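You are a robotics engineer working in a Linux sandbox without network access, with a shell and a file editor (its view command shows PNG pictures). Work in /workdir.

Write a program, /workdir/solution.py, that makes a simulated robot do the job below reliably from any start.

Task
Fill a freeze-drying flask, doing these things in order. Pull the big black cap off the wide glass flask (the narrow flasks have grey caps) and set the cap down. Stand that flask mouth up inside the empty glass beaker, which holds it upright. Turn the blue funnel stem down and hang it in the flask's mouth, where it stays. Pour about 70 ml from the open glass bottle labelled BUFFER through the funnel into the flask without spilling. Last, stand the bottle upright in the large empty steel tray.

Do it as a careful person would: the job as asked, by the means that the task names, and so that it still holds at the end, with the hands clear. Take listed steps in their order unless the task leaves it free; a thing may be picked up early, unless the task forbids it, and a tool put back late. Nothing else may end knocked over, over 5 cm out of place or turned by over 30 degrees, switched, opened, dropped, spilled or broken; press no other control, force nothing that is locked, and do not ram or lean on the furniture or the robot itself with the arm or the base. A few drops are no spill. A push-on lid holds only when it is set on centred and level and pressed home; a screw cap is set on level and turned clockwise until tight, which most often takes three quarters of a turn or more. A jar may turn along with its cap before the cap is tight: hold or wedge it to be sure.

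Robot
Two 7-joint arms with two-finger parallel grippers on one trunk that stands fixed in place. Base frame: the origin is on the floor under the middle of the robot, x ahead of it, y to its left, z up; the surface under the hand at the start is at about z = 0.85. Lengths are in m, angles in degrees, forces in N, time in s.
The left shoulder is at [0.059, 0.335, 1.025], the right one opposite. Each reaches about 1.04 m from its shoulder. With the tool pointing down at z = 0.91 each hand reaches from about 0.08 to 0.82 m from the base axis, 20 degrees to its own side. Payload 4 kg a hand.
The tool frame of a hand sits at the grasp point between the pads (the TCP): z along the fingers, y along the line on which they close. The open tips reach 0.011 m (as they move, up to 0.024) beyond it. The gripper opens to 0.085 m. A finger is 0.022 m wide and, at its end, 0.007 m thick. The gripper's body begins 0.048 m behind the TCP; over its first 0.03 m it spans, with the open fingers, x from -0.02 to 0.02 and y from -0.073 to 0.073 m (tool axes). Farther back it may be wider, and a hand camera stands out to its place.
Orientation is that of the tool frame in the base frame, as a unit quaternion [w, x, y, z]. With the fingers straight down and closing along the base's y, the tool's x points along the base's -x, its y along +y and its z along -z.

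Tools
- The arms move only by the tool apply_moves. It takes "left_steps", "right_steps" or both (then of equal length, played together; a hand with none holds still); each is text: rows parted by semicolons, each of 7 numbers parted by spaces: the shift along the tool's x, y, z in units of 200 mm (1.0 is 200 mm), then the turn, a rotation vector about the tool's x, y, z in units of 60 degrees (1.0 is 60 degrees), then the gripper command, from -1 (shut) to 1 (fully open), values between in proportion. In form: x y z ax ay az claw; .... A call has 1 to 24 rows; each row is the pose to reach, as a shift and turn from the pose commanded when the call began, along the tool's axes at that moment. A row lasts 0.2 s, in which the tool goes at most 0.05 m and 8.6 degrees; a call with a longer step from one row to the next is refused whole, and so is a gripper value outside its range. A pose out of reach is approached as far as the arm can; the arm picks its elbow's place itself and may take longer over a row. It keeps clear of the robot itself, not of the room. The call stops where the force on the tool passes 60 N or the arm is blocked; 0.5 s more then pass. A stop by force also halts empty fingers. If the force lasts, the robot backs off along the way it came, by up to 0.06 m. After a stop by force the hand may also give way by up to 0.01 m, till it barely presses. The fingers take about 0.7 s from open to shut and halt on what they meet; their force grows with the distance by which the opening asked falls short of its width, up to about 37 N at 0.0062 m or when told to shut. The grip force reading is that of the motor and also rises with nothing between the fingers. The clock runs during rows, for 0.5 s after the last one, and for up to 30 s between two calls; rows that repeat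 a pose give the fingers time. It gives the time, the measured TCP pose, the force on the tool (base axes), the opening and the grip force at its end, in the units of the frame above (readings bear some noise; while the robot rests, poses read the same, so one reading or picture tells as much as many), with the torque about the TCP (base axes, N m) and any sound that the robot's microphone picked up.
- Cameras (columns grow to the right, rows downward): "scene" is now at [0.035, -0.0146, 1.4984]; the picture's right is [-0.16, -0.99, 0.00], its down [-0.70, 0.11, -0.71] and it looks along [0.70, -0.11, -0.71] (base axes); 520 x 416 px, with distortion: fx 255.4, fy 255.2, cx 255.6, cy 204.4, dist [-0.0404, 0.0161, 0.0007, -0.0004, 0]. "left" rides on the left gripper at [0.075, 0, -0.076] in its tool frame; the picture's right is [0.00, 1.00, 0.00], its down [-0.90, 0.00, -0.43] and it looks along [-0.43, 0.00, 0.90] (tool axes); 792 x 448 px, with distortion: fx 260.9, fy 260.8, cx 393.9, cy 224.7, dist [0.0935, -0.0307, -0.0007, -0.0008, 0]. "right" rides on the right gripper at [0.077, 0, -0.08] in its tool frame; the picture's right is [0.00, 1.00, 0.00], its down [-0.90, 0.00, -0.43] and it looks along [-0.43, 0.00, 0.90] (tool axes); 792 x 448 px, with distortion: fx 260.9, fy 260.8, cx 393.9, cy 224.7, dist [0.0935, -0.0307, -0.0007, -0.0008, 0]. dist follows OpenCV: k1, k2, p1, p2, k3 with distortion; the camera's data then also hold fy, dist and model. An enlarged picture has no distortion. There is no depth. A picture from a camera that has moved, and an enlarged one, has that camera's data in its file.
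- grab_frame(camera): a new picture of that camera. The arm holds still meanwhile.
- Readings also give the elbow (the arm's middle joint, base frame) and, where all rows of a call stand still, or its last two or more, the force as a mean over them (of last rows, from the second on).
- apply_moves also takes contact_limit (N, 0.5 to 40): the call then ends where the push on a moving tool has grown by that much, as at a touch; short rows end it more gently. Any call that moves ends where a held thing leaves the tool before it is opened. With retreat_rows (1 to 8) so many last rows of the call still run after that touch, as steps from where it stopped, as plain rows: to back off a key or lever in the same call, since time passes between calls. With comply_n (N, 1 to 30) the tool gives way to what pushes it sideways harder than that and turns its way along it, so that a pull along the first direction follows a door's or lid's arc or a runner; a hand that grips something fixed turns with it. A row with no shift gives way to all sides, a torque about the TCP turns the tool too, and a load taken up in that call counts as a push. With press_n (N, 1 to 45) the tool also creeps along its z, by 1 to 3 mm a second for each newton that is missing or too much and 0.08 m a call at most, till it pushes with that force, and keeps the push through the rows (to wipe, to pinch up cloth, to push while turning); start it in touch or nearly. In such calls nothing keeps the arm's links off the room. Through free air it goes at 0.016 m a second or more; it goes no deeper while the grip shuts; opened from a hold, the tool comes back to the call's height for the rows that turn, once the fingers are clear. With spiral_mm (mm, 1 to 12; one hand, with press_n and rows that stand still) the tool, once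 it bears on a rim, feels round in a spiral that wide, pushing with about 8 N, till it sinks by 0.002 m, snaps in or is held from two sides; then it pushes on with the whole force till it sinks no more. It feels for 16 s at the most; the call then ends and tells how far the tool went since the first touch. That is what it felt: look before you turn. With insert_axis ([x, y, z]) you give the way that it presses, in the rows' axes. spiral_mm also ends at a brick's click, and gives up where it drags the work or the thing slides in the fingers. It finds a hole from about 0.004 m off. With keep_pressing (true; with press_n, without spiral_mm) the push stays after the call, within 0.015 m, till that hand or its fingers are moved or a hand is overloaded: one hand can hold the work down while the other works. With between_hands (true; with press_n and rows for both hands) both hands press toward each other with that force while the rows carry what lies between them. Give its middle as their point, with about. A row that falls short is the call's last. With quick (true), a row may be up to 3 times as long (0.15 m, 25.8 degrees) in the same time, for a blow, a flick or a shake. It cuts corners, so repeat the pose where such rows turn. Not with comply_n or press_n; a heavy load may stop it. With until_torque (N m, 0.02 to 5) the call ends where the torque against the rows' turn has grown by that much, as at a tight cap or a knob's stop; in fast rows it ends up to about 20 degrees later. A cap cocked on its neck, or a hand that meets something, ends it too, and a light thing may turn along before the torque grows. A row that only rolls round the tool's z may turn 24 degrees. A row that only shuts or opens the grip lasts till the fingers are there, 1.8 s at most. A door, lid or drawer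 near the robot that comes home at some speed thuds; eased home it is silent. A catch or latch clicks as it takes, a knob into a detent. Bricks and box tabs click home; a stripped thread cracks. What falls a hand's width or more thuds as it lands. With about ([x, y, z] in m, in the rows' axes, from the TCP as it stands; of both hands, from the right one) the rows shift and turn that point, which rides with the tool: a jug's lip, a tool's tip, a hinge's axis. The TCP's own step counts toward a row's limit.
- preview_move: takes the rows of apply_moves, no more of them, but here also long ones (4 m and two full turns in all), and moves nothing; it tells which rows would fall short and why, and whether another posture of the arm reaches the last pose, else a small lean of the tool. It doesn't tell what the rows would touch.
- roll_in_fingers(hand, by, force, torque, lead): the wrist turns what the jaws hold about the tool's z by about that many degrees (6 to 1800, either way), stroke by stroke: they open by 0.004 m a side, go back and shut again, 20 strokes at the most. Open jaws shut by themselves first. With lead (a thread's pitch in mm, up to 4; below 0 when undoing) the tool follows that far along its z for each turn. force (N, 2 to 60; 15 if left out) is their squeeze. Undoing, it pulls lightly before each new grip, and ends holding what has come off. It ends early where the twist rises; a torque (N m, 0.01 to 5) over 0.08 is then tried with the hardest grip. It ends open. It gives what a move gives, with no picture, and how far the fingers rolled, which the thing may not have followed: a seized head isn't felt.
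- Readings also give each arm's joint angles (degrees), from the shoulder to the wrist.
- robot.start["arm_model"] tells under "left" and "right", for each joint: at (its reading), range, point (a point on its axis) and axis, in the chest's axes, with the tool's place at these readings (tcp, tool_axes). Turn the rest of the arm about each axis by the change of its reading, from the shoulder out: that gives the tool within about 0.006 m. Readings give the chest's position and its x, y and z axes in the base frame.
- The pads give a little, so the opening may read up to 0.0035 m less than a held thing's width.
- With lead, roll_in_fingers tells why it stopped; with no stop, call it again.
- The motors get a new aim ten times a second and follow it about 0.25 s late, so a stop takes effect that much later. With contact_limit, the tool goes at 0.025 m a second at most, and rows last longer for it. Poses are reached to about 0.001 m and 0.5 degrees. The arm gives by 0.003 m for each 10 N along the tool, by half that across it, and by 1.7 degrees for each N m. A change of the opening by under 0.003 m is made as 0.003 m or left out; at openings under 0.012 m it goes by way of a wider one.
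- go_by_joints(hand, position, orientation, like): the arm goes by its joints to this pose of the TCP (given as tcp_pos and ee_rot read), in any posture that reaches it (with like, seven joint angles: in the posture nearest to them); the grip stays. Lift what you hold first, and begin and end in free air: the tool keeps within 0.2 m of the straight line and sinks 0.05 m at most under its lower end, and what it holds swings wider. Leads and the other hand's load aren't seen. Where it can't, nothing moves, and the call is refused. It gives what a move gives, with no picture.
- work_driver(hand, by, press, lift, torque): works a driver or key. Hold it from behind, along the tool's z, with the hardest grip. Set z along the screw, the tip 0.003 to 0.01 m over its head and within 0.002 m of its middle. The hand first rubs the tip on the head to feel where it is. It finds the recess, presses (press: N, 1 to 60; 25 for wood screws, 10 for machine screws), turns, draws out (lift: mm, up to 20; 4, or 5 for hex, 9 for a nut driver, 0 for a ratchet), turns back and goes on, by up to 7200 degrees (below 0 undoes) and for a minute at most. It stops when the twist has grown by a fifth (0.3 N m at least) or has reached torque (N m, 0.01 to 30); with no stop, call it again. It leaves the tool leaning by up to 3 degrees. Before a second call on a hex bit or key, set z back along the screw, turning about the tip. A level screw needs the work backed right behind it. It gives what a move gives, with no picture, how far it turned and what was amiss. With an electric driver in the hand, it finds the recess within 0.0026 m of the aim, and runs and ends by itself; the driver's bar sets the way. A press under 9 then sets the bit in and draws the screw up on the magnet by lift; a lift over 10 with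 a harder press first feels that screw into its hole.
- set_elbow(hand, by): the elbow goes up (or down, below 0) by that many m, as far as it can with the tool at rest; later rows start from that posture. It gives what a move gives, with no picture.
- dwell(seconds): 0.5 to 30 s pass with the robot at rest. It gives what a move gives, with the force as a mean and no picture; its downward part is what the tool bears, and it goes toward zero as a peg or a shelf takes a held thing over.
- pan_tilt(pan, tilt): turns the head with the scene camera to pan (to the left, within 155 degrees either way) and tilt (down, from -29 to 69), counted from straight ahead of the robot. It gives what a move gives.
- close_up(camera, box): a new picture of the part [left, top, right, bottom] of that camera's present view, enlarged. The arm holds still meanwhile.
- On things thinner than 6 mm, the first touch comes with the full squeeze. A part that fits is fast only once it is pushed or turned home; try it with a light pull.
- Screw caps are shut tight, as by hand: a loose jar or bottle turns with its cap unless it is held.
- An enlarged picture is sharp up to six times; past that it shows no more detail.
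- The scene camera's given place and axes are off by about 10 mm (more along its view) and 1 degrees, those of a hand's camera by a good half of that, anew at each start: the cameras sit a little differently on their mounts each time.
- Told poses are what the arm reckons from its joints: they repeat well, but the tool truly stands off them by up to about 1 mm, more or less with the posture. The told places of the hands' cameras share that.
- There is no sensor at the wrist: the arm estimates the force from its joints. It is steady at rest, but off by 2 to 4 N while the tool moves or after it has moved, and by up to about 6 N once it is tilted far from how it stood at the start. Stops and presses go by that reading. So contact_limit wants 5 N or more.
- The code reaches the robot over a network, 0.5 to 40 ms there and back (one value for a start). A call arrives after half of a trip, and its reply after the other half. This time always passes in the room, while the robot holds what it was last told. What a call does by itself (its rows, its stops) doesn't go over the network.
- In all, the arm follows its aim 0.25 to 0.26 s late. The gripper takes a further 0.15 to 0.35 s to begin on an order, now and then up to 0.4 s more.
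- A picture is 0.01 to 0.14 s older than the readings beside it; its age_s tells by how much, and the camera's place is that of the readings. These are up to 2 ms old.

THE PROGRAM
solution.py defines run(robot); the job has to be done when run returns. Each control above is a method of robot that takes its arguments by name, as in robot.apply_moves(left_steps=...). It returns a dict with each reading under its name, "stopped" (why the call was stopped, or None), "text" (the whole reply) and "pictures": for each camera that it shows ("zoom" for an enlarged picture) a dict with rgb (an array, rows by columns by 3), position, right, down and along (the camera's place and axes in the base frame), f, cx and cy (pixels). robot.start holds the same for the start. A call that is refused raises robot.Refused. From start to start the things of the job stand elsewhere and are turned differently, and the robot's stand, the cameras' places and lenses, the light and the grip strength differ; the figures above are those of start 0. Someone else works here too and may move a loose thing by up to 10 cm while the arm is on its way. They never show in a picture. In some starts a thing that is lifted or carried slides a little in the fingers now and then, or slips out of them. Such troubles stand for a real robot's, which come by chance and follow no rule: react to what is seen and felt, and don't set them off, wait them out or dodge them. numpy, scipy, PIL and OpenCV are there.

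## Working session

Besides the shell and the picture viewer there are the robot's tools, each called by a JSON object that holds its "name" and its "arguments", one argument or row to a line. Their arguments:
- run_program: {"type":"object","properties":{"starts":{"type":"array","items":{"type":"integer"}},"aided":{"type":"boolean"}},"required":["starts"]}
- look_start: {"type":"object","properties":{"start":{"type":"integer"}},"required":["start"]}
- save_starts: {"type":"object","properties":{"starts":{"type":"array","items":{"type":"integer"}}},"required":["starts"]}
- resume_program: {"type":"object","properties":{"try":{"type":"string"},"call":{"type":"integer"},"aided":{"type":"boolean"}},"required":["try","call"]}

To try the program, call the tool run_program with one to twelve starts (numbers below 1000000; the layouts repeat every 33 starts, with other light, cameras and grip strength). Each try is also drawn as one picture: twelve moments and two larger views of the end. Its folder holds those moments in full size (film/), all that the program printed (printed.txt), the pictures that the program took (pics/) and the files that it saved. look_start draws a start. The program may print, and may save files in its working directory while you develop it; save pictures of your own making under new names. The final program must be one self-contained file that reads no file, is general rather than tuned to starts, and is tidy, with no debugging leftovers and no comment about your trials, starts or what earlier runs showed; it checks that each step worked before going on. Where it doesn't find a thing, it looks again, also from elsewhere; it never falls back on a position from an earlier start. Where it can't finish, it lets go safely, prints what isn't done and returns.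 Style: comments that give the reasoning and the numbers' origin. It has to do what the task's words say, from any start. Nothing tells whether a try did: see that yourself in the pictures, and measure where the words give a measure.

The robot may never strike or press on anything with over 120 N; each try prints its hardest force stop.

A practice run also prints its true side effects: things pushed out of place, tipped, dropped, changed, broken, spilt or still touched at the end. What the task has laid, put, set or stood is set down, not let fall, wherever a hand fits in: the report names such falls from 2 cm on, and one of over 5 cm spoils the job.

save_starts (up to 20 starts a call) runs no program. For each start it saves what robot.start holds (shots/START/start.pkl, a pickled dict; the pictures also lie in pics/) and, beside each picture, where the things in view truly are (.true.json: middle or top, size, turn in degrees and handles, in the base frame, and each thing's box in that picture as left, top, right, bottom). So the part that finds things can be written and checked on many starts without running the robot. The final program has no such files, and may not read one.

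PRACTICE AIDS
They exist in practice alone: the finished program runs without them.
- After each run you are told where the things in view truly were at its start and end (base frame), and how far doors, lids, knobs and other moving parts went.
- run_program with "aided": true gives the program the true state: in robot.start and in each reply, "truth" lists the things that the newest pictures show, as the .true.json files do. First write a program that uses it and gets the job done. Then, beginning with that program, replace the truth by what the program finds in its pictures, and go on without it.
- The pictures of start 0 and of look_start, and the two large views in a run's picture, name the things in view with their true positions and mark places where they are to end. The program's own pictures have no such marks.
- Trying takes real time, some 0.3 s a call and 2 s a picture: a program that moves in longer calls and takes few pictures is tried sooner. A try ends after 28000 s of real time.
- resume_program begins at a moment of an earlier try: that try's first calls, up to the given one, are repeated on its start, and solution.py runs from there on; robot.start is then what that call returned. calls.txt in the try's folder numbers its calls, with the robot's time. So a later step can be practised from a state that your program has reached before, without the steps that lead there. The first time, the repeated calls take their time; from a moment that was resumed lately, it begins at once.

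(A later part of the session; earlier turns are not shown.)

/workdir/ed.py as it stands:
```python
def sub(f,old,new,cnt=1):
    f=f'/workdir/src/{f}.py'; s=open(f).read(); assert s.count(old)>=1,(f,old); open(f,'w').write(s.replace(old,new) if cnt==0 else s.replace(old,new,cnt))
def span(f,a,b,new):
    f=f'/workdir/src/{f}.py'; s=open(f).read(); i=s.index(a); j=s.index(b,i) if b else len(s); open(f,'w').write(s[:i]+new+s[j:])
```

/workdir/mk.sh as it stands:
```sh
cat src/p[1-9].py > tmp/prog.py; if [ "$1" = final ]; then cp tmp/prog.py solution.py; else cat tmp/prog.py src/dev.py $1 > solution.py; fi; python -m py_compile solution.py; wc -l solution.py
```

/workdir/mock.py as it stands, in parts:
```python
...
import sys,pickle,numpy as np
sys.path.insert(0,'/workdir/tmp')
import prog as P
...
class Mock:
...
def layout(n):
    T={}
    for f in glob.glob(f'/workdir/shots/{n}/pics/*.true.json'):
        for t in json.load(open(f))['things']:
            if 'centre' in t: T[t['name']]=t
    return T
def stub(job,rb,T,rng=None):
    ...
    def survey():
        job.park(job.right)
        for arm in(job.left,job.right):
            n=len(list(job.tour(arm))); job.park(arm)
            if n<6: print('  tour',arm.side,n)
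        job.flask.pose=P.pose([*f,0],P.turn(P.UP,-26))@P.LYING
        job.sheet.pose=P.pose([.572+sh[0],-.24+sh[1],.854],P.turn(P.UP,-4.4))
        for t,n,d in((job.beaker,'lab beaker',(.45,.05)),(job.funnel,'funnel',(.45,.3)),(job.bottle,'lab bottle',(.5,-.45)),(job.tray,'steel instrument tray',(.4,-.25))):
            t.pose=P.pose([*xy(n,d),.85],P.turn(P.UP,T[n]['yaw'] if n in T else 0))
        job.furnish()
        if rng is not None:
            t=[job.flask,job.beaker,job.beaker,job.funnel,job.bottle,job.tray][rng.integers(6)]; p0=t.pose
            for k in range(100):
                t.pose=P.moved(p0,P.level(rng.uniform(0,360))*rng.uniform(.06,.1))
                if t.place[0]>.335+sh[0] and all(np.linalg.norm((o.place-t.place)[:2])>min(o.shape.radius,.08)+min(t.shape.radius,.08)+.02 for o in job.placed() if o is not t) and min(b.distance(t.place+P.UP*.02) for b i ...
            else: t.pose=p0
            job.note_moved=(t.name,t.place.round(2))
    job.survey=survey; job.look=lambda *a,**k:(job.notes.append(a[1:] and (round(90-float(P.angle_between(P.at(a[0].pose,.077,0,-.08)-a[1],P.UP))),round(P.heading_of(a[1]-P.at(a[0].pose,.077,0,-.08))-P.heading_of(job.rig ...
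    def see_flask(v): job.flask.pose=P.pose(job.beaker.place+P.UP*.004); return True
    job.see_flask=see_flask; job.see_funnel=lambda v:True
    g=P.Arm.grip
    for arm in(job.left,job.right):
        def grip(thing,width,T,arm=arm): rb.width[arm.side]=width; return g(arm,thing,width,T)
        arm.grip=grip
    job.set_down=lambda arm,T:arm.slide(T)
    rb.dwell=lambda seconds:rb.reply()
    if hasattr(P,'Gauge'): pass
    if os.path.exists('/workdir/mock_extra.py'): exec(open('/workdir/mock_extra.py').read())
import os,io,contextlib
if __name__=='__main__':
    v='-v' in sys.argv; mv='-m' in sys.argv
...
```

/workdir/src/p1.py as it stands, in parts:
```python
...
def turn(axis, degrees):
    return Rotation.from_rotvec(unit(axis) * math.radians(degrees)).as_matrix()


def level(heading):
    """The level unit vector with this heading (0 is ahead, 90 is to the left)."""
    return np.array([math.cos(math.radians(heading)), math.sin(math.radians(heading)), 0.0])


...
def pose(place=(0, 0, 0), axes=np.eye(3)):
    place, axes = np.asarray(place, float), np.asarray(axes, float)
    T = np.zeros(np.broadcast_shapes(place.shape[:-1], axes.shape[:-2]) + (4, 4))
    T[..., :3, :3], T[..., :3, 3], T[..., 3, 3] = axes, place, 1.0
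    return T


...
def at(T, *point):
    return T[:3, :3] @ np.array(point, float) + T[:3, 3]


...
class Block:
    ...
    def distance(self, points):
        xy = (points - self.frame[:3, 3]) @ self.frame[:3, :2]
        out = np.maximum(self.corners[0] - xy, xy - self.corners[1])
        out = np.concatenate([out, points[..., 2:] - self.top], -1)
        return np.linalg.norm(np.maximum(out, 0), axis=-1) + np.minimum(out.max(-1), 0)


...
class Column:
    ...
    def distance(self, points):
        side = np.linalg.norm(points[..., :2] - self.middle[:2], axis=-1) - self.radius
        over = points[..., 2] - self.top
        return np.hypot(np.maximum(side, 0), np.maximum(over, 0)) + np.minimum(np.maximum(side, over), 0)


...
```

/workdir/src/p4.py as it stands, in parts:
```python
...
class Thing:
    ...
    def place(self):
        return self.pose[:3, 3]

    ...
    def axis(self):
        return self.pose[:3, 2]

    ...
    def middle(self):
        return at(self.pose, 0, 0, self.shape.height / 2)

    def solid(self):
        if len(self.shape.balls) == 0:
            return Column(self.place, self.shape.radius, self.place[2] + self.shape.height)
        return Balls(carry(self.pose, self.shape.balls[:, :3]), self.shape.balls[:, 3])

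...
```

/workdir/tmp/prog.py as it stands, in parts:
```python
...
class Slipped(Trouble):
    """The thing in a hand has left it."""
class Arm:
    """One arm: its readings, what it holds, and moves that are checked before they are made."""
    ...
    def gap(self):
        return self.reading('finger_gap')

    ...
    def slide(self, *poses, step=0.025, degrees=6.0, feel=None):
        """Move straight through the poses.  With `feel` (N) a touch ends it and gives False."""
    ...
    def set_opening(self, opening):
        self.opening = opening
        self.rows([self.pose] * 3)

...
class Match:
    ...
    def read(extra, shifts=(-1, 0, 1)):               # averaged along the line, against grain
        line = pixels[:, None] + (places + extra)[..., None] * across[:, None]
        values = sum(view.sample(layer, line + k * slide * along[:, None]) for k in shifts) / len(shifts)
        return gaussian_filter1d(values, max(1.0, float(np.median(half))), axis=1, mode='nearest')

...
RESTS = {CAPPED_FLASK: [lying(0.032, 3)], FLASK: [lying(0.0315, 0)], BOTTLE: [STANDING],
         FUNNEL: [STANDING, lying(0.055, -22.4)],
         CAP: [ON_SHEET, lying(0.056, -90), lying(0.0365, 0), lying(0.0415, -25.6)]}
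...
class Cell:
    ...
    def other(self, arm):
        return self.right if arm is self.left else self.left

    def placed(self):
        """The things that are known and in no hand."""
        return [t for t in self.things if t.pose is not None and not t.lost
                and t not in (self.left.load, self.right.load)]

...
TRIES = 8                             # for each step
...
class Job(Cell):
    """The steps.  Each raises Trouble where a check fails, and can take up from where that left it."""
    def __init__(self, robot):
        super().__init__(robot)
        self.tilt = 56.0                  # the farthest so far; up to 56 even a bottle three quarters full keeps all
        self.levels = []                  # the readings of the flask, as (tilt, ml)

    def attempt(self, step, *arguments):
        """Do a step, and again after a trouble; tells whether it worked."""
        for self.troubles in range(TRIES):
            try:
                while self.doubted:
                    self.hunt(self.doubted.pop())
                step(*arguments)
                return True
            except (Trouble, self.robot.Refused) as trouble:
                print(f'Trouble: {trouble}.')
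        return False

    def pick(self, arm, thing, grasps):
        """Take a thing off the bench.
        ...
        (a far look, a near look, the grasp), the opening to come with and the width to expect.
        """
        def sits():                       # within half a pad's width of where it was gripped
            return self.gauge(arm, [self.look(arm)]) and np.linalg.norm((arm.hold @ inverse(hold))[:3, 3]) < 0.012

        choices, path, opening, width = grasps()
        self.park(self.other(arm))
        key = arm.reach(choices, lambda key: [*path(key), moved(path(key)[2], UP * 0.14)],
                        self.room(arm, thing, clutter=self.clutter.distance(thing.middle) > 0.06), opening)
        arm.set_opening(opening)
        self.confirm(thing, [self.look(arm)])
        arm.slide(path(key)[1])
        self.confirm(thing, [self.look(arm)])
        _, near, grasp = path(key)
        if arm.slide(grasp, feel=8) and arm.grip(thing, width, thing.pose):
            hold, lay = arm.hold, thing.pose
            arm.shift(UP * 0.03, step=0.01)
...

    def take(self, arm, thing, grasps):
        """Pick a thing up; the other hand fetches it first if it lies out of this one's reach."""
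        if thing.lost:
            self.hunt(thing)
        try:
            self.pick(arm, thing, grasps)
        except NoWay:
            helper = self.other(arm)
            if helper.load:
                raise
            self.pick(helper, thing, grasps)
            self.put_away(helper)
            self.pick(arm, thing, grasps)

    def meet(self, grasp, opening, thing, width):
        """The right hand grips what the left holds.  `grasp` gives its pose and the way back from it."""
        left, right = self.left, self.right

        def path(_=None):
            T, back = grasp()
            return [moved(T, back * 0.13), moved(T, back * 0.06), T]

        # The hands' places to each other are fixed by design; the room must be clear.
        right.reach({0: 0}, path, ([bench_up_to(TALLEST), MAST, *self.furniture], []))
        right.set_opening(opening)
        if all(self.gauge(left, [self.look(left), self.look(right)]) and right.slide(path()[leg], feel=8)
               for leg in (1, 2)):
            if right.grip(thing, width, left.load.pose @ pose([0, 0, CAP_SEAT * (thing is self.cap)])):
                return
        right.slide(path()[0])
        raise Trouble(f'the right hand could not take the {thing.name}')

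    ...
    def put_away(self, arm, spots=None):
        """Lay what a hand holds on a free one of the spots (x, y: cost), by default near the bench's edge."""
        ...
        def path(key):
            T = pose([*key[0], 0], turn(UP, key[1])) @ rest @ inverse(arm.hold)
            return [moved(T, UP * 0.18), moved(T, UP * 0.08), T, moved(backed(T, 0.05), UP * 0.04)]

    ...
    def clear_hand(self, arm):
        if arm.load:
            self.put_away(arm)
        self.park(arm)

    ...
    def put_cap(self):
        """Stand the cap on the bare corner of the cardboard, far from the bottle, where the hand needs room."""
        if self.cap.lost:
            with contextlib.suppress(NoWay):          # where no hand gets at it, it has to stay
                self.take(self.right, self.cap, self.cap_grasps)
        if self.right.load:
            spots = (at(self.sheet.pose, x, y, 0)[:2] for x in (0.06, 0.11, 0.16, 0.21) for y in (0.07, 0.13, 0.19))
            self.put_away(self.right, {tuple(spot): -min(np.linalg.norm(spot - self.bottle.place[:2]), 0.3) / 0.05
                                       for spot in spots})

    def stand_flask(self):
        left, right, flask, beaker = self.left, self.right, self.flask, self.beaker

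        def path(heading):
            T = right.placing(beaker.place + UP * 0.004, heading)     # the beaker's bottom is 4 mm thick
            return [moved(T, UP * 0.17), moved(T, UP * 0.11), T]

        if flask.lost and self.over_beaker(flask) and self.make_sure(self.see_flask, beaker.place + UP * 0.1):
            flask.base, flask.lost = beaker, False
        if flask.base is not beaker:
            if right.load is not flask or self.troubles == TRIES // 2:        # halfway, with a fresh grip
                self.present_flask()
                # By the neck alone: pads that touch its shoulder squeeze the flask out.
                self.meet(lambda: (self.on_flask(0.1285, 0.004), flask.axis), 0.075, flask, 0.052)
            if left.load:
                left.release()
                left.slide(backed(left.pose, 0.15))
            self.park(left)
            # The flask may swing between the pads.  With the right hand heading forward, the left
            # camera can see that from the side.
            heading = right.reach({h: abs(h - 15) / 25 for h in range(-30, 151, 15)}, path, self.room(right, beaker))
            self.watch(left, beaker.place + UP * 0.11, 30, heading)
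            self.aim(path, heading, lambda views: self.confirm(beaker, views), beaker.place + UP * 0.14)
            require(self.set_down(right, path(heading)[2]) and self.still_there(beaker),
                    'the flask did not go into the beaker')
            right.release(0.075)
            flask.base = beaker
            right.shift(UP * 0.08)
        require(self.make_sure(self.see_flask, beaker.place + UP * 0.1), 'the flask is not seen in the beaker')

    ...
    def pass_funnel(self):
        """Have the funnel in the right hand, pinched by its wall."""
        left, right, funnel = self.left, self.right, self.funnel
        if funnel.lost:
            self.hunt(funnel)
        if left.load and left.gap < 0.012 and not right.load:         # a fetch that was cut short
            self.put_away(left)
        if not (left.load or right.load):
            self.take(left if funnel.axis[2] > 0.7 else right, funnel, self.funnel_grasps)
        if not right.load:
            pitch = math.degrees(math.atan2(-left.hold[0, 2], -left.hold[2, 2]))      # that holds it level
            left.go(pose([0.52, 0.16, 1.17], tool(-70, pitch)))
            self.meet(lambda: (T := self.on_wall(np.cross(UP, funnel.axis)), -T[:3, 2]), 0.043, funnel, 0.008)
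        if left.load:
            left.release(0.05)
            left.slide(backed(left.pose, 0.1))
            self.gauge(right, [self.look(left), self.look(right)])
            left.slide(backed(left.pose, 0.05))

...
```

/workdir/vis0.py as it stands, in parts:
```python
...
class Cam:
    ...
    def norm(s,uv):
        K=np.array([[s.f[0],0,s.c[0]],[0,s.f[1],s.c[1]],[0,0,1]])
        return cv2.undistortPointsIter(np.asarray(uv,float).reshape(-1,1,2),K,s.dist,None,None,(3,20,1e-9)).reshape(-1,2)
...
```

```bash
cd /workdir; cat > /tmp/e3.py <<'E'
import sys; sys.path.insert(0,'/workdir')
from ed import *
sub('p6','''                    self.hunt(self.doubted.pop())
''','''                    self.hunt(self.doubted.pop())
                if self.helper:
                    self.clear_hand(self.helper)
                    self.helper = None
''')
sub('p6','''        self.levels = [] ''','''        self.helper = None                # a hand that fetches something for the other
        self.levels = [] ''')
span('p6','    def take(','    def meet(','''    def take(self, arm, thing, grasps):
        """Pick a thing up.  If it is out of reach, the other hand takes it, to lay it nearer for the next try."""
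        if thing.lost:
            self.hunt(thing)
        try:
            self.pick(arm, thing, grasps)
        except NoWay:
            if self.troubles and not self.other(arm).load:
                self.helper = self.other(arm)
                self.pick(self.helper, thing, grasps)
            raise

''')
sub('p6','thing.middle) > 0.06)','thing.middle) > 0.03)')
sub('p6','''        if left.load and left.gap < 0.012 and not right.load:         # a fetch that was cut short
            self.put_away(left)
''','')
span('p6','''        if self.cap.lost:
            with''','''    def stand_flask''','''        if not self.right.load and self.troubles < TRIES // 2:
            self.take(self.right, self.cap, self.cap_grasps)
        if self.right.load:
            spots = (at(self.sheet.pose, x, y, 0)[:2] for x in (0.06, 0.11, 0.16, 0.21) for y in (0.07, 0.13, 0.19))
            self.put_away(self.right, {tuple(spot): -min(np.linalg.norm(spot - self.bottle.place[:2]), 0.3) / 0.05
                                       for spot in spots})
        else:
            print('The cap could not be picked up again; it stays where it fell.')

''')
s=open('/workdir/mock.py').read()
s=s.replace("@P.LYING","@P.RESTS[P.CAPPED_FLASK][0]").replace("job.set_down=lambda arm,T:arm.slide(T)","job.set_down=lambda arm,T,play=0:arm.slide(T); P.Thing.find=lambda *a:True")
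s=s.replace('setattr(job,"poured",70) or ','')
s=s[:s.index("if __name__")]+'''def dropper(job,rb,rng,name):
    """the thing leaves the hand once, at a random swing, and lands near below"""
    t=getattr(job,name); st={'n':rng.integers(1,5 if name!='cap' else 2)}; sw=P.Arm.swing
    for arm in(job.left,job.right):
        def swing(goal,T=None,arm=arm):
            sw(arm,goal,T)
            if arm.load is t and t is not job.other(arm).load:
                st['n']-=1
                if st['n']==0:
                    arm.load=None; t.lost=True; rb.gap[arm.side]=0; job.note_moved=f'drop {name} {arm.side}'; raise P.Slipped('slip')
        arm.swing=swing
    def hunt(th):
        R=P.RESTS[th.shape]; p0=th.place*[1,1,0]
        for k in range(1000):
            th.rest=R[-1] if th is job.funnel and rng.random()<.8 else R[rng.integers(len(R))]
            th.pose=P.pose(p0+P.level(rng.uniform(0,360))*rng.uniform(0,.15+k/1000),P.turn(P.UP,rng.uniform(0,360)))@th.rest@P.pose(axes=P.turn(P.UP,rng.uniform(0,360)))
            b=th.solid()
            if th.middle[0]>.33 and all((o.distance(b.middles)-b.radii).min()>0.0 for o in job.furniture+[x.solid() for x in job.placed()]): break
        th.lost=False; job.note_moved+=f' at {th.middle.round(2)} axis {th.axis.round(1)}'
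        for a in(job.left,job.right):
            if not a.load: a.set_opening(.085)
    job.hunt=hunt; job.over_beaker=lambda t:False
if __name__=='__main__':
    v='-v' in sys.argv; mv='-m' in sys.argv; dr=[a[2:] for a in sys.argv if a[:2]=='-d']
    for n in [int(a) for a in sys.argv[1:] if a[0]!='-']:
        rb=Mock(n%33,v); job=P.Job(rb); stub(job,rb,layout(n%33),np.random.default_rng(n) if mv else None); t=time.time(); out='ok'; buf=io.StringIO()
        if dr: dropper(job,rb,np.random.default_rng(n),dr[0])
        for name in 'survey pull_cap put_cap stand_flask hang_funnel pour put_bottle'.split():
            if v: print(name,round(time.time()-t,1))
            with contextlib.redirect_stdout(sys.stdout if v else buf):
                if not job.attempt(getattr(job,name)): out=f'FAIL {name} beaker {job.beaker.place.round(2)} bottle {job.bottle.place.round(2)}'; break
        import resource
        print(n,out,getattr(job,'note_moved',''),buf.getvalue().replace('Trouble: the ','').replace(' arm has no clear way to where it is needed','!').replace('\\n',' '),'t %.0f cpu %.0f mem %d'%(rb.t,time.time()-t,resource.getrusage(0).ru_maxrss/1000),flush=True)
'''
open('/workdir/mock.py','w').write(s)
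E
python /tmp/e3.py; sh mk.sh; export OMP_NUM_THREADS=1 OPENBLAS_NUM_THREADS=1; (python mock.py $(seq 0 2 15) -dfunnel > tmp/m1.txt 2>&1 &  python mock.py $(seq 1 2 15) -dflask > tmp/m2.txt 2>&1; wait); cat tmp/m1.txt tmp/m2.txt
```

```text
1956 solution.py
0 ok drop funnel left at [0.58 0.01 0.88] axis [ 0.4 -0.9 -0.4] Trouble: slip.  t 285 cpu 12 mem 141
2 ok drop funnel left at [0.51 0.02 0.88] axis [-0.7 -0.5 -0.4] Trouble: slip. right!.  t 307 cpu 16 mem 165
4 FAIL hang_funnel beaker [0.47 0.29 0.85] bottle [ 0.53 -0.13  0.85] drop funnel left at [ 0.65 -0.09  0.88] axis [-0.7 -0.6 -0.4] Trouble: slip. left!. left!. left!. left!. left!. left!. left!.  t 175 cpu 4 mem 165
6 ok drop funnel left at [0.57 0.1  0.88] axis [ 0.9 -0.1 -0.4] Trouble: slip.  t 309 cpu 9 mem 165
8 ok drop funnel left at [0.51 0.17 0.91] axis [0. 0. 1.] Trouble: slip.  t 286 cpu 10 mem 165
10 ok drop funnel right at [0.37 0.04 0.88] axis [ 0.4 -0.8 -0.4] Trouble: slip. right!.  t 318 cpu 14 mem 177
12 ok drop funnel left at [0.69 0.11 0.88] axis [ 0.6 -0.7 -0.4] Trouble: slip. right!.  t 307 cpu 15 mem 180
14 FAIL hang_funnel beaker [0.4  0.14 0.85] bottle [ 0.59 -0.46  0.85] drop funnel left at [ 0.74 -0.07  0.88] axis [-0.6 -0.7 -0.4] Trouble: slip. left!. left!. left!. left!. left!. left!. left!.  t 174 cpu 6 mem 180
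1 ok drop flask left at [0.58 0.05 0.89] axis [ 0.9 -0.3  0.1] Trouble: slip.  t 288 cpu 12 mem 143
3 ok drop flask right at [0.62 0.16 0.88] axis [-0.9 -0.5  0. ] Trouble: slip.  t 310 cpu 12 mem 146
5 ok drop flask left at [0.49 0.07 0.88] axis [-0.2  1.   0. ] Trouble: slip.  t 326 cpu 11 mem 147
7 FAIL stand_flask beaker [ 0.49 -0.06  0.85] bottle [ 0.49 -0.43  0.85] drop flask right at [0.78 0.05 0.88] axis [0.2 1.  0. ] Trouble: slip. right!. right!. right!. right!. right!. right!. right!.  t 138 cpu 3 mem 147
9 ok drop flask left at [ 0.66 -0.02  0.89] axis [ 0.9 -0.5  0.1] Trouble: slip.  t 282 cpu 9 mem 153
11 ok drop flask left at [0.68 0.1  0.89] axis [1.  0.2 0.1] Trouble: slip.  t 292 cpu 14 mem 153
13 FAIL stand_flask beaker [0.44 0.1  0.85] bottle [ 0.53 -0.06  0.85] drop flask right at [0.75 0.12 0.88] axis [-0.1  1.   0. ] Trouble: slip. right!. right!. right!. right!. right!. right!. right!.  t 140 cpu 5 mem 153
15 ok drop flask right at [0.66 0.22 0.88] axis [-0.6  0.8  0. ] Trouble: slip.  t 346 cpu 15 mem 153
```

```bash
cd /workdir; cat >> src/dev.py <<'E'
_read = read_flask
def read_flask(*a):
    r = _read(*a)
    if r is not None: print('%d:%.0f' % (len(_LOG), r), end=' ')
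    return r
E
sh mk.sh
```

```text
1961 solution.py
```

{"name": "run_program", "arguments": {
  "starts": [18,19,20,21,22,23,24,25,26,27,28,29],
  "aided": true
}}

```text
start 18: the program ran to its end; ended at 661 s after 307 calls; force stops 0; side effects: none; picture: runs/019_start18/film.png
truly, at the start (base frame, m): wide glass flask middle [0.76, 0.02, 0.885], turned -116.0 degrees; lab beaker middle [0.417, -0.099, 0.897], turned -66.0 degrees; funnel middle [0.406, 0.364, 0.912], turned 38.0 degrees; lab bottle middle [0.446, -0.253, 0.918], turned -22.0 degrees; steel instrument tray top [0.408, -0.447, 0.851], turned 86.0 degrees
truly, at the end (base frame, m): wide glass flask middle [0.419, -0.098, 0.914], turned 64.0 degrees; lab beaker middle [0.418, -0.098, 0.897], turned -66.0 degrees; funnel middle [0.416, -0.106, 0.965], turned -106.0 degrees; lab bottle middle [0.407, -0.448, 0.919], turned -44.0 degrees; steel instrument tray top [0.408, -0.447, 0.851], turned 86.0 degrees; steel instrument tray middle [0.408, -0.447, 0.861], turned 86.0 degrees
truly, parts that move: valve knob turns from 0 (shut) to 180 (open) degrees: -0 at the start, -0 to -0 on the way, -0 at the end; front carton flap turns from 0 (shut) to 180 (open) degrees: 104 at the start, 104 to 104 on the way, 104 at the end; back carton flap turns from 0 (shut) to 180 (open) degrees: 104 at the start, 104 to 104 on the way, 104 at the end; valve knob turns from 0 (shut) to 180 (open) degrees: -0 at the start, -0 to -0 on the way, -0 at the end; valve knob turns from 0 (shut) to 180 (open) degrees: 0 at the start, 0 to 0 on the way, 0 at the end; freeze dryer door turns from 0 (shut) to 115 (open) degrees: 0 at the start, 0 to 0 on the way, 0 at the end;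 left cupboard door turns from 0 (shut) to 108 (open) degrees: 0 at the start, 0 to 0 on the way, 0 at the end
  STOPPED 129 go_by_joints stopped (right hand): the held thing left the tool; the commanded pose is now the measured one
  heard 129 thud
Trouble: the funnel slipped out of the right hand @130.
  [140 hunt funnel None]Trouble: the right arm has no clear way to where it is needed @140.
Trouble: the funnel is not where it was @169.
  [181 hunt funnel None]263:32 266:55 269:63 272:68 Done; the flask holds about 68 ml.
real 965 cpu 65 calls 297 refused 10

start 19: the program ran to its end; ended at 558 s after 253 calls; force stops 0; side effects: none; picture: runs/019_start19/film.png
truly, at the start (base frame, m): wide glass flask middle [0.76, 0.07, 0.885], turned -116.0 degrees; lab beaker middle [0.435, 0.091, 0.897], turned 147.0 degrees; funnel middle [0.519, 0.242, 0.912], turned -12.0 degrees; lab bottle middle [0.536, -0.183, 0.918], turned 16.0 degrees; steel instrument tray top [0.366, -0.102, 0.851], turned 109.0 degrees; steel instrument tray middle [0.366, -0.102, 0.861], turned 109.0 degrees; long-port rubber valve middle [0.713, 0.174, 0.869], turned -170.0 degrees; white tabbed stopper middle [0.713, 0.302, 0.862], turned -10.0 degrees; white tabbed stopper middle [0.718, 0.281, 0.865], turned 115.0 degrees; white tabbed stopper middle [0.706, 0.328, 0.863], turned 53.0 degrees; white tabbed stopper middle [0.726, 0.32, 0.863], turned -11.0 degrees; white tabbed stopper middle [0.738, 0.285, 0.863], turned 72.0 degrees; white tabbed stopper middle [0.734, 0.305, 0.863], turned -8.0 degrees; valve knob middle [0.734, 0.132, 0.869], turned to -0.0 degrees (shut 0.0, open 180.0); small zip bag middle [0.741, 0.299, 0.86]; white tabbed stopper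 middle [0.734, 0.337, 0.863], turned 75.0 degrees
truly, at the end (base frame, m): wide glass flask middle [0.434, 0.089, 0.914], turned 95.0 degrees; lab beaker middle [0.435, 0.089, 0.897], turned 147.0 degrees; funnel middle [0.434, 0.098, 0.966], turned 87.0 degrees; lab bottle middle [0.37, -0.108, 0.919], turned 47.0 degrees; steel instrument tray top [0.366, -0.102, 0.851], turned 109.0 degrees
truly, parts that move: valve knob turns from 0 (shut) to 180 (open) degrees: -0 at the start, -0 to -0 on the way, -0 at the end; front carton flap turns from 0 (shut) to 180 (open) degrees: 104 at the start, 104 to 104 on the way, 104 at the end; freeze dryer door turns from 0 (shut) to 115 (open) degrees: 0 at the start, 0 to 0 on the way, 0 at the end; valve knob turns from 0 (shut) to 180 (open) degrees: -0 at the start, -0 to -0 on the way, -0 at the end; valve knob turns from 0 (shut) to 180 (open) degrees: 0 at the start, 0 to 0 on the way, 0 at the end
Trouble: the bottle is not where it was @132.
  [141 hunt bottle None]210:40 213:58 216:63 219:67 222:69 Done; the flask holds about 69 ml.
real 918 cpu 66 calls 248 refused 5

start 20: the program ran to its end; ended at 543 s after 248 calls; force stops 0; side effects: none; picture: runs/019_start20/film.png
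truly, at the start (base frame, m): wide glass flask middle [0.76, 0.02, 0.885], turned -116.0 degrees; lab beaker middle [0.346, -0.057, 0.897], turned -135.0 degrees; funnel middle [0.462, 0.229, 0.912], turned 68.0 degrees; lab bottle middle [0.573, -0.331, 0.918], turned 133.0 degrees; steel instrument tray top [0.396, -0.514, 0.851], turned -38.0 degrees; long-port rubber valve middle [0.713, 0.124, 0.869], turned -170.0 degrees; valve knob middle [0.734, 0.082, 0.869], turned to -0.0 degrees (shut 0.0, open 180.0); white tabbed stopper middle [0.718, 0.231, 0.865], turned 115.0 degrees; white tabbed stopper middle [0.713, 0.252, 0.862], turned -10.0 degrees; white tabbed stopper middle [0.706, 0.277, 0.863], turned 53.0 degrees; white tabbed stopper middle [0.738, 0.235, 0.863], turned 72.0 degrees; white tabbed stopper middle [0.726, 0.27, 0.863], turned -11.0 degrees; white tabbed stopper middle [0.734, 0.254, 0.863], turned -8.0 degrees; small zip bag middle [0.741, 0.249, 0.86]; white tabbed stopper middle [0.734, 0.287, 0.863], turned 75.0 degrees
truly, at the end (base frame, m): wide glass flask middle [0.342, -0.063, 0.914], turned 97.0 degrees; lab beaker middle [0.344, -0.06, 0.897], turned -135.0 degrees; funnel middle [0.337, -0.057, 0.965], turned 130.0 degrees; lab bottle middle [0.394, -0.512, 0.919], turned 119.0 degrees; steel instrument tray top [0.396, -0.514, 0.851], turned -38.0 degrees; steel instrument tray middle [0.396, -0.514, 0.861], turned -38.0 degrees
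truly, parts that move: valve knob turns from 0 (shut) to 180 (open) degrees: -0 at the start, -0 to -0 on the way, -0 at the end; front carton flap turns from 0 (shut) to 180 (open) degrees: 104 at the start, 104 to 104 on the way, 104 at the end; back carton flap turns from 0 (shut) to 180 (open) degrees: 104 at the start, 104 to 104 on the way, 104 at the end; valve knob turns from 0 (shut) to 180 (open) degrees: 0 at the start, 0 to 0 on the way, 0 at the end; valve knob turns from 0 (shut) to 180 (open) degrees: -0 at the start, -0 to -0 on the way, -0 at the end; freeze dryer door turns from 0 (shut) to 115 (open) degrees: 0 at the start, 0 to 0 on the way, 0 at the end; first manifold knob turns from 0 (shut) to 180 (open) degrees: 0 at the start, 0 to 0 on the way, 0 at the end; cool key slides from 0 (shut) to 2 (open) mm: -0 at the start, -0 to -0 on the way, -0 at the end
Trouble: the bottle is not where it was @133.
  [144 hunt bottle None]217:42 220:64 223:70 Done; the flask holds about 70 ml.
real 871 cpu 67 calls 247 refused 1

start 21: the program ran to its end; ended at 650 s after 300 calls; force stops 0; side effects: none; picture: runs/019_start21/film.png
truly, at the start (base frame, m): wide glass flask middle [0.76, 0.07, 0.885], turned -116.0 degrees; lab beaker middle [0.53, -0.227, 0.897], turned -48.0 degrees; funnel middle [0.523, 0.344, 0.912], turned -35.0 degrees; lab bottle middle [0.543, -0.41, 0.918], turned -96.0 degrees; steel instrument tray top [0.35, -0.431, 0.851], turned -89.0 degrees; steel instrument tray middle [0.35, -0.431, 0.861], turned -89.0 degrees
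truly, at the end (base frame, m): wide glass flask middle [0.529, -0.227, 0.914], turned 95.0 degrees; lab beaker middle [0.529, -0.226, 0.897], turned -48.0 degrees; funnel middle [0.537, -0.231, 0.966], turned -33.0 degrees; lab bottle middle [0.35, -0.429, 0.919], turned -76.0 degrees; steel instrument tray top [0.35, -0.431, 0.851], turned -89.0 degrees; steel instrument tray middle [0.35, -0.431, 0.861], turned -89.0 degrees
truly, parts that move: valve knob turns from 0 (shut) to 180 (open) degrees: -0 at the start, -0 to -0 on the way, -0 at the end; front carton flap turns from 0 (shut) to 180 (open) degrees: 104 at the start, 104 to 104 on the way, 104 at the end; back carton flap turns from 0 (shut) to 180 (open) degrees: 104 at the start, 104 to 104 on the way, 104 at the end; freeze dryer door turns from 0 (shut) to 115 (open) degrees: 0 at the start, 0 to 0 on the way, 0 at the end; valve knob turns from 0 (shut) to 180 (open) degrees: -0 at the start, -0 to -0 on the way, -0 at the end; valve knob turns from 0 (shut) to 180 (open) degrees: 0 at the start, 0 to 0 on the way, 0 at the end; cool key slides from 0 (shut) to 2 (open) mm: -0 at the start, -0 to -0 on the way, -0 at the end; vacuum key slides from 0 (shut) to 2 (open) mm: -0 at the start, -0 to -0 on the way, -0 at the end
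Trouble: the left hand got no good hold of the funnel @110.
Trouble: the funnel is not where it was @114.
  [123 hunt funnel None]Trouble: the bottle is not where it was @156.
  [165 hunt bottle None]Trouble: the beaker is not where it was @204.
  [216 hunt beaker None]260:35 263:60 266:65 269:66 272:70 Done; the flask holds about 70 ml.
real 964 cpu 74 calls 297 refused 3

start 22: the program ran to its end; ended at 576 s after 261 calls; force stops 0; side effects: none; picture: runs/019_start22/film.png
truly, at the start (base frame, m): wide glass flask middle [0.76, 0.02, 0.885], turned -116.0 degrees; lab beaker middle [0.373, 0.017, 0.897], turned -127.0 degrees; funnel middle [0.416, 0.363, 0.912], turned 118.0 degrees; lab bottle middle [0.475, -0.477, 0.918], turned -146.0 degrees; steel instrument tray top [0.45, -0.236, 0.851], turned 81.0 degrees; steel instrument tray middle [0.45, -0.236, 0.861], turned 81.0 degrees; cap middle [0.63, -0.42, 0.863], turned -90.0 degrees
truly, at the end (base frame, m): wide glass flask middle [0.369, 0.014, 0.914], turned 97.0 degrees; lab beaker middle [0.371, 0.016, 0.897], turned -129.0 degrees; funnel middle [0.377, 0.016, 0.965], turned 19.0 degrees; lab bottle middle [0.45, -0.236, 0.919], turned -101.0 degrees; steel instrument tray top [0.45, -0.236, 0.851], turned 81.0 degrees
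truly, parts that move: valve knob turns from 0 (shut) to 180 (open) degrees: -0 at the start, -0 to -0 on the way, -0 at the end; front carton flap turns from 0 (shut) to 180 (open) degrees: 104 at the start, 104 to 104 on the way, 104 at the end; back carton flap turns from 0 (shut) to 180 (open) degrees: 104 at the start, 104 to 104 on the way, 104 at the end; valve knob turns from 0 (shut) to 180 (open) degrees: -0 at the start, -0 to -0 on the way, -0 at the end; valve knob turns from 0 (shut) to 180 (open) degrees: 0 at the start, 0 to 0 on the way, 0 at the end; freeze dryer door turns from 0 (shut) to 115 (open) degrees: 0 at the start, 0 to 0 on the way, 0 at the end; cool key slides from 0 (shut) to 2 (open) mm: -0 at the start, -0 to -0 on the way, -0 at the end; freeze dryer power switch turns from 11 (shut) to -11 (open) degrees: 11 at the start, 11 to 11 on the way, 11 at the end
  STOPPED 110 apply_moves stopped in row 4 (left hand): the held thing left the tool; the commanded pose is now the measured one
Trouble: the funnel slipped out of the left hand @111.
  [119 hunt funnel None]219:30 222:52 225:63 228:67 231:67 234:68 Done; the flask holds about 68 ml.
real 933 cpu 66 calls 259 refused 2

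start 23: the program ran to its end; ended at 1100 s after 461 calls; force stops 0; side effects: buffer bottle is still touched; picture: runs/019_start23/film.png
truly, at the start (base frame, m): wide glass flask middle [0.81, 0.02, 0.885], turned -116.0 degrees; lab beaker middle [0.428, -0.016, 0.897], turned 129.0 degrees; funnel middle [0.454, 0.396, 0.912], turned 134.0 degrees; lab bottle middle [0.814, -0.363, 0.918], turned 111.0 degrees; steel instrument tray top [0.434, -0.233, 0.851], turned 55.0 degrees; steel instrument tray middle [0.434, -0.233, 0.861], turned 55.0 degrees; cap middle [0.68, -0.42, 0.863], turned -90.0 degrees
truly, at the end (base frame, m): wide glass flask middle [0.428, -0.012, 0.914], turned 93.0 degrees; lab beaker middle [0.429, -0.014, 0.897], turned 127.0 degrees; funnel middle [0.432, -0.004, 0.965], turned 60.0 degrees; lab bottle middle [0.4, 0.45, 0.919], turned -174.0 degrees; steel instrument tray top [0.434, -0.233, 0.851], turned 55.0 degrees; small zip bag middle [0.791, 0.249, 0.86]
truly, parts that move: valve knob turns from 0 (shut) to 180 (open) degrees: -0 at the start, -0 to -0 on the way, -0 at the end; front carton flap turns from 0 (shut) to 180 (open) degrees: 104 at the start, 104 to 104 on the way, 104 at the end; back carton flap turns from 0 (shut) to 180 (open) degrees: 104 at the start, 104 to 104 on the way, 104 at the end; valve knob turns from 0 (shut) to 180 (open) degrees: -0 at the start, -0 to -0 on the way, -0 at the end; valve knob turns from 0 (shut) to 180 (open) degrees: 0 at the start, 0 to 0 on the way, 0 at the end; freeze dryer door turns from 0 (shut) to 115 (open) degrees: 0 at the start, 0 to 0 on the way, 0 at the end; freeze dryer power switch turns from 11 (shut) to -11 (open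) degrees: 11 at the start, 11 to 11 on the way, 11 at the end; left cupboard door turns from 0 (shut) to 108 (open) degrees: 0 at the start, 0 to 0 on the way, 0 at the end
Trouble: the right hand got no good hold of the bottle @158.
Trouble: the right hand got no good hold of the bottle @172.
Trouble: the right hand got no good hold of the bottle @186.
Trouble: the right hand got no good hold of the bottle @200.
256:31 259:49 262:61 265:65 268:69   [286 set_down right False]Trouble: the bottle missed the tray @286.
  [302 set_down right False]Trouble: the bottle missed the tray @302.
Trouble: the bottle has slid in the hand @315.
  [328 set_down right False]Trouble: the bottle missed the tray @328.
  [341 set_down right False]Trouble: the bottle missed the tray @341.
  [354 set_down right False]Trouble: the bottle missed the tray @354.
  [367 set_down right False]Trouble: the bottle missed the tray @367.
  [381 set_down right False]Trouble: the bottle missed the tray @381.
  [390 set_down right False]Trouble: the bottle met something on its way down @390.
  [397 set_down right False]Trouble: the bottle met something on its way down @397.
  [403 set_down right False]Trouble: the bottle met something on its way down @403.
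  [410 set_down right False]Trouble: the bottle met something on its way down @410.
  [416 set_down right False]Trouble: the bottle met something on its way down @416.
  [422 set_down right False]Trouble: the bottle met something on its way down @422.
  [428 set_down right False]Trouble: the bottle met something on its way down @428.
  [434 set_down right False]Trouble: the bottle met something on its way down @434.
The right hand could not be taken clear.
Not done: standing the bottle in the tray
real 1502 cpu 321 calls 434 refused 27

start 24: the program ran to its end; ended at 557 s after 248 calls; force stops 0; side effects: none; picture: runs/019_start24/film.png
truly, at the start (base frame, m): wide glass flask middle [0.71, 0.02, 0.885], turned -116.0 degrees; lab beaker middle [0.407, -0.001, 0.897], turned -14.0 degrees; funnel middle [0.315, 0.199, 0.912], turned -62.0 degrees; lab bottle middle [0.523, -0.342, 0.918], turned -101.0 degrees; steel instrument tray top [0.343, -0.417, 0.851], turned 62.0 degrees; steel instrument tray middle [0.343, -0.417, 0.861], turned 62.0 degrees; long-port rubber valve middle [0.663, 0.124, 0.869], turned -170.0 degrees; valve knob middle [0.684, 0.082, 0.869], turned to -0.0 degrees (shut 0.0, open 180.0); white tabbed stopper middle [0.668, 0.231, 0.865], turned 115.0 degrees; white tabbed stopper middle [0.663, 0.252, 0.862], turned -10.0 degrees; cap middle [0.58, -0.42, 0.863], turned -90.0 degrees; white tabbed stopper middle [0.656, 0.277, 0.863], turned 53.0 degrees; white tabbed stopper middle [0.688, 0.235, 0.863], turned 72.0 degrees; white tabbed stopper middle [0.676, 0.27, 0.863], turned -11.0 degrees; white tabbed stopper middle [0.684, 0.254, 0.863], turned -8.0 degrees; small zip bag middle [0.691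, 0.249, 0.86]
truly, at the end (base frame, m): wide glass flask middle [0.409, -0.002, 0.914], turned 96.0 degrees; lab beaker middle [0.407, -0.002, 0.897], turned -15.0 degrees; funnel middle [0.413, 0.005, 0.965], turned 50.0 degrees; lab bottle middle [0.343, -0.416, 0.919], turned -101.0 degrees; steel instrument tray middle [0.343, -0.417, 0.861], turned 62.0 degrees; freeze dryer door middle [0.686, -0.602, 1.03], turned to 0.0 degrees (shut 0.0, open 115.0)
truly, parts that move: valve knob turns from 0 (shut) to 180 (open) degrees: -0 at the start, -0 to -0 on the way, -0 at the end; freeze dryer door turns from 0 (shut) to 115 (open) degrees: 0 at the start, 0 to 0 on the way, 0 at the end; front carton flap turns from 0 (shut) to 180 (open) degrees: 104 at the start, 104 to 104 on the way, 104 at the end; back carton flap turns from 0 (shut) to 180 (open) degrees: 104 at the start, 104 to 104 on the way, 104 at the end; valve knob turns from 0 (shut) to 180 (open) degrees: -0 at the start, -0 to -0 on the way, -0 at the end; valve knob turns from 0 (shut) to 180 (open) degrees: 0 at the start, 0 to 0 on the way, 0 at the end; cool key slides from 0 (shut) to 2 (open) mm: -0 at the start, -0 to -0 on the way, -0 at the end; freeze dryer power switch turns from 11 (shut) to -11 (open) degrees: 11 at the start, 11 to 11 on the way, 11 at the end
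Trouble: the bottle is not where it was @132.
  [141 hunt bottle None]211:24 214:51 217:61 220:65 223:68 Done; the flask holds about 68 ml.
real 945 cpu 76 calls 247 refused 1

start 25: the program ran to its end; ended at 530 s after 247 calls; force stops 0; side effects: none; picture: runs/019_start25/film.png
truly, at the start (base frame, m): wide glass flask middle [0.76, 0.07, 0.885], turned -116.0 degrees; lab beaker middle [0.366, 0.102, 0.897], turned 62.0 degrees; funnel middle [0.39, 0.346, 0.912], turned -134.0 degrees; lab bottle middle [0.381, -0.055, 0.918], turned -109.0 degrees; steel instrument tray top [0.403, -0.297, 0.851], turned -44.0 degrees; steel instrument tray middle [0.403, -0.297, 0.861], turned -44.0 degrees; cap middle [0.63, -0.37, 0.863], turned -90.0 degrees; long-port rubber valve middle [0.713, 0.174, 0.869], turned -170.0 degrees; white tabbed stopper middle [0.718, 0.281, 0.865], turned 115.0 degrees; white tabbed stopper middle [0.713, 0.302, 0.862], turned -10.0 degrees; white tabbed stopper middle [0.706, 0.327, 0.863], turned 53.0 degrees; white tabbed stopper middle [0.726, 0.32, 0.863], turned -11.0 degrees; white tabbed stopper middle [0.738, 0.285, 0.863], turned 72.0 degrees; white tabbed stopper middle [0.734, 0.304, 0.863], turned -8.0 degrees; valve knob middle [0.734, 0.132, 0.869], turned to -0.0 degrees (shut 0.0, open 180.0); small zip bag middle [0.741, 0.299, 0.86]
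truly, at the end (base frame, m): wide glass flask middle [0.368, 0.103, 0.914], turned 96.0 degrees; lab beaker middle [0.367, 0.102, 0.897], turned 62.0 degrees; funnel middle [0.374, 0.109, 0.965], turned 45.0 degrees; lab bottle middle [0.405, -0.296, 0.919], turned -124.0 degrees; steel instrument tray top [0.403, -0.297, 0.851], turned -44.0 degrees
truly, parts that move: valve knob turns from 0 (shut) to 180 (open) degrees: -0 at the start, -0 to -0 on the way, -0 at the end; front carton flap turns from 0 (shut) to 180 (open) degrees: 104 at the start, 104 to 104 on the way, 104 at the end; back carton flap turns from 0 (shut) to 180 (open) degrees: 104 at the start, 104 to 104 on the way, 104 at the end; freeze dryer door turns from 0 (shut) to 115 (open) degrees: 0 at the start, 0 to 0 on the way, 0 at the end; valve knob turns from 0 (shut) to 180 (open) degrees: -0 at the start, -0 to -0 on the way, -0 at the end; valve knob turns from 0 (shut) to 180 (open) degrees: 0 at the start, 0 to 0 on the way, 0 at the end
203:38 206:57 209:64 212:67 215:71 Done; the flask holds about 71 ml.
real 907 cpu 54 calls 245 refused 2

start 26: the program ran to its end; ended at 510 s after 236 calls; force stops 0; side effects: none; picture: runs/019_start26/film.png
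truly, at the start (base frame, m): wide glass flask middle [0.81, 0.07, 0.885], turned -116.0 degrees; lab beaker middle [0.432, 0.06, 0.897], turned -59.0 degrees; funnel middle [0.547, 0.278, 0.912], turned -156.0 degrees; lab bottle middle [0.571, -0.088, 0.918], turned -173.0 degrees; steel instrument tray top [0.511, -0.38, 0.851], turned 87.0 degrees; steel instrument tray middle [0.511, -0.38, 0.861], turned 87.0 degrees; cap middle [0.68, -0.37, 0.863], turned -90.0 degrees
truly, at the end (base frame, m): wide glass flask middle [0.433, 0.061, 0.914], turned 94.0 degrees; lab beaker middle [0.433, 0.061, 0.897], turned -58.0 degrees; funnel middle [0.439, 0.067, 0.966], turned 50.0 degrees; lab bottle middle [0.51, -0.38, 0.919], turned 158.0 degrees; steel instrument tray top [0.511, -0.38, 0.851], turned 87.0 degrees
truly, parts that move: valve knob turns from 0 (shut) to 180 (open) degrees: -0 at the start, -0 to -0 on the way, -0 at the end; front carton flap turns from 0 (shut) to 180 (open) degrees: 104 at the start, 104 to 104 on the way, 104 at the end; back carton flap turns from 0 (shut) to 180 (open) degrees: 104 at the start, 104 to 104 on the way, 104 at the end; freeze dryer door turns from 0 (shut) to 115 (open) degrees: 0 at the start, 0 to 0 on the way, 0 at the end; valve knob turns from 0 (shut) to 180 (open) degrees: 0 at the start, 0 to 0 on the way, 0 at the end; valve knob turns from 0 (shut) to 180 (open) degrees: -0 at the start, -0 to -0 on the way, -0 at the end; freeze dryer power switch turns from 11 (shut) to -11 (open) degrees: 11 at the start, 11 to 11 on the way, 11 at the end; cool key slides from 0 (shut) to 2 (open) mm: -0 at the start, -0 to -0 on the way, -0 at the end
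201:29 204:56 207:63 210:68 Done; the flask holds about 68 ml.
real 929 cpu 63 calls 234 refused 2

start 27: the program ran to its end; ended at 508 s after 242 calls; force stops 0; side effects: none; picture: runs/019_start27/film.png
truly, at the start (base frame, m): wide glass flask middle [0.71, 0.12, 0.885], turned -116.0 degrees; lab beaker middle [0.477, 0.096, 0.897], turned 132.0 degrees; funnel middle [0.34, 0.41, 0.912], turned -19.0 degrees; lab bottle middle [0.471, -0.372, 0.918], turned 42.0 degrees; steel instrument tray top [0.416, -0.119, 0.851], turned -44.0 degrees; steel instrument tray middle [0.416, -0.119, 0.861], turned -44.0 degrees; cap middle [0.58, -0.32, 0.863], turned -90.0 degrees
truly, at the end (base frame, m): wide glass flask middle [0.474, 0.098, 0.914], turned 95.0 degrees; lab beaker middle [0.476, 0.096, 0.897], turned 131.0 degrees; funnel middle [0.471, 0.106, 0.966], turned 102.0 degrees; lab bottle middle [0.417, -0.115, 0.919], turned 89.0 degrees; steel instrument tray top [0.416, -0.119, 0.851], turned -45.0 degrees; freeze dryer door middle [0.686, -0.502, 1.03], turned to 0.0 degrees (shut 0.0, open 115.0); cool key middle [0.696, -0.682, 1.062], slid to -0.0 (shut 0.0, open 0.002)
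truly, parts that move: freeze dryer door turns from 0 (shut) to 115 (open) degrees: 0 at the start, 0 to 0 on the way, 0 at the end; cool key slides from 0 (shut) to 2 (open) mm: -0 at the start, -0 to -0 on the way, -0 at the end; valve knob turns from 0 (shut) to 180 (open) degrees: -0 at the start, -0 to -0 on the way, -0 at the end; front carton flap turns from 0 (shut) to 180 (open) degrees: 104 at the start, 104 to 104 on the way, 104 at the end; back carton flap turns from 0 (shut) to 180 (open) degrees: 104 at the start, 104 to 104 on the way, 104 at the end; valve knob turns from 0 (shut) to 180 (open) degrees: -0 at the start, -0 to -0 on the way, -0 at the end; valve knob turns from 0 (shut) to 180 (open) degrees: 0 at the start, 0 to 0 on the way, 0 at the end; freeze dryer power switch turns from 11 (shut) to -11 (open) degrees: 11 at the start, 11 to 11 on the way, 11 at the end
202:42 205:60 208:63 211:67 214:68 Done; the flask holds about 68 ml.
real 833 cpu 53 calls 237 refused 5

start 28: the program ran to its end; ended at 550 s after 254 calls; force stops 0; side effects: none; picture: runs/019_start28/film.png
truly, at the start (base frame, m): wide glass flask middle [0.76, 0.07, 0.885], turned -116.0 degrees; lab beaker middle [0.379, -0.037, 0.897], turned -50.0 degrees; funnel middle [0.391, 0.252, 0.912], turned -146.0 degrees; lab bottle middle [0.518, -0.272, 0.918], turned 145.0 degrees; steel instrument tray top [0.368, -0.317, 0.851], turned -80.0 degrees; steel instrument tray middle [0.368, -0.317, 0.861], turned -80.0 degrees
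truly, at the end (base frame, m): wide glass flask middle [0.381, -0.035, 0.914], turned 78.0 degrees; lab beaker middle [0.38, -0.034, 0.897], turned -49.0 degrees; funnel middle [0.38, -0.027, 0.965], turned 101.0 degrees; lab bottle middle [0.368, -0.318, 0.919], turned 164.0 degrees; steel instrument tray top [0.368, -0.317, 0.851], turned -80.0 degrees; steel instrument tray middle [0.368, -0.317, 0.861], turned -80.0 degrees
truly, parts that move: valve knob turns from 0 (shut) to 180 (open) degrees: -0 at the start, -0 to -0 on the way, -0 at the end; front carton flap turns from 0 (shut) to 180 (open) degrees: 104 at the start, 104 to 104 on the way, 104 at the end; back carton flap turns from 0 (shut) to 180 (open) degrees: 104 at the start, 104 to 104 on the way, 104 at the end; freeze dryer door turns from 0 (shut) to 115 (open) degrees: 0 at the start, 0 to 0 on the way, 0 at the end; valve knob turns from 0 (shut) to 180 (open) degrees: -0 at the start, -0 to -0 on the way, -0 at the end; valve knob turns from 0 (shut) to 180 (open) degrees: 0 at the start, 0 to 0 on the way, 0 at the end; cool key slides from 0 (shut) to 2 (open) mm: -0 at the start, -0 to -0 on the way, -0 at the end; freeze dryer power switch turns from 11 (shut) to -11 (open) degrees: 11 at the start, 11 to 11 on the way, 11 at the end
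Trouble: the funnel is not where it was @104.
  [113 hunt funnel None]216:39 219:59 222:63 225:69 Done; the flask holds about 69 ml.
real 896 cpu 59 calls 253 refused 1

start 29: the program ran to its end; ended at 523 s after 250 calls; force stops 0; side effects: none; picture: runs/019_start29/film.png
truly, at the start (base frame, m): wide glass flask middle [0.76, 0.07, 0.885], turned -116.0 degrees; lab beaker middle [0.427, 0.055, 0.897], turned -153.0 degrees; funnel middle [0.416, 0.406, 0.912], turned -70.0 degrees; lab bottle middle [0.524, -0.133, 0.918], turned -158.0 degrees; steel instrument tray top [0.462, -0.292, 0.851], turned -15.0 degrees; steel instrument tray middle [0.462, -0.292, 0.861], turned -15.0 degrees; long-port rubber valve middle [0.713, 0.174, 0.869], turned -170.0 degrees; white tabbed stopper middle [0.718, 0.281, 0.865], turned 115.0 degrees; white tabbed stopper middle [0.713, 0.302, 0.862], turned -10.0 degrees; white tabbed stopper middle [0.706, 0.327, 0.863], turned 53.0 degrees
truly, at the end (base frame, m): wide glass flask middle [0.426, 0.055, 0.914], turned 96.0 degrees; lab beaker middle [0.427, 0.055, 0.897], turned -153.0 degrees; funnel middle [0.435, 0.058, 0.966], turned 18.0 degrees; lab bottle middle [0.461, -0.291, 0.919], turned -179.0 degrees
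truly, parts that move: valve knob turns from 0 (shut) to 180 (open) degrees: -0 at the start, -0 to -0 on the way, -0 at the end; front carton flap turns from 0 (shut) to 180 (open) degrees: 104 at the start, 104 to 104 on the way, 104 at the end; back carton flap turns from 0 (shut) to 180 (open) degrees: 104 at the start, 104 to 104 on the way, 104 at the end; freeze dryer door turns from 0 (shut) to 115 (open) degrees: 0 at the start, 0 to 0 on the way, 0 at the end; valve knob turns from 0 (shut) to 180 (open) degrees: -0 at the start, -0 to -0 on the way, -0 at the end; valve knob turns from 0 (shut) to 180 (open) degrees: 0 at the start, 0 to 0 on the way, 0 at the end
206:33 209:51 212:58 215:64 218:67 221:69 Done; the flask holds about 69 ml.
real 902 cpu 56 calls 247 refused 3
```

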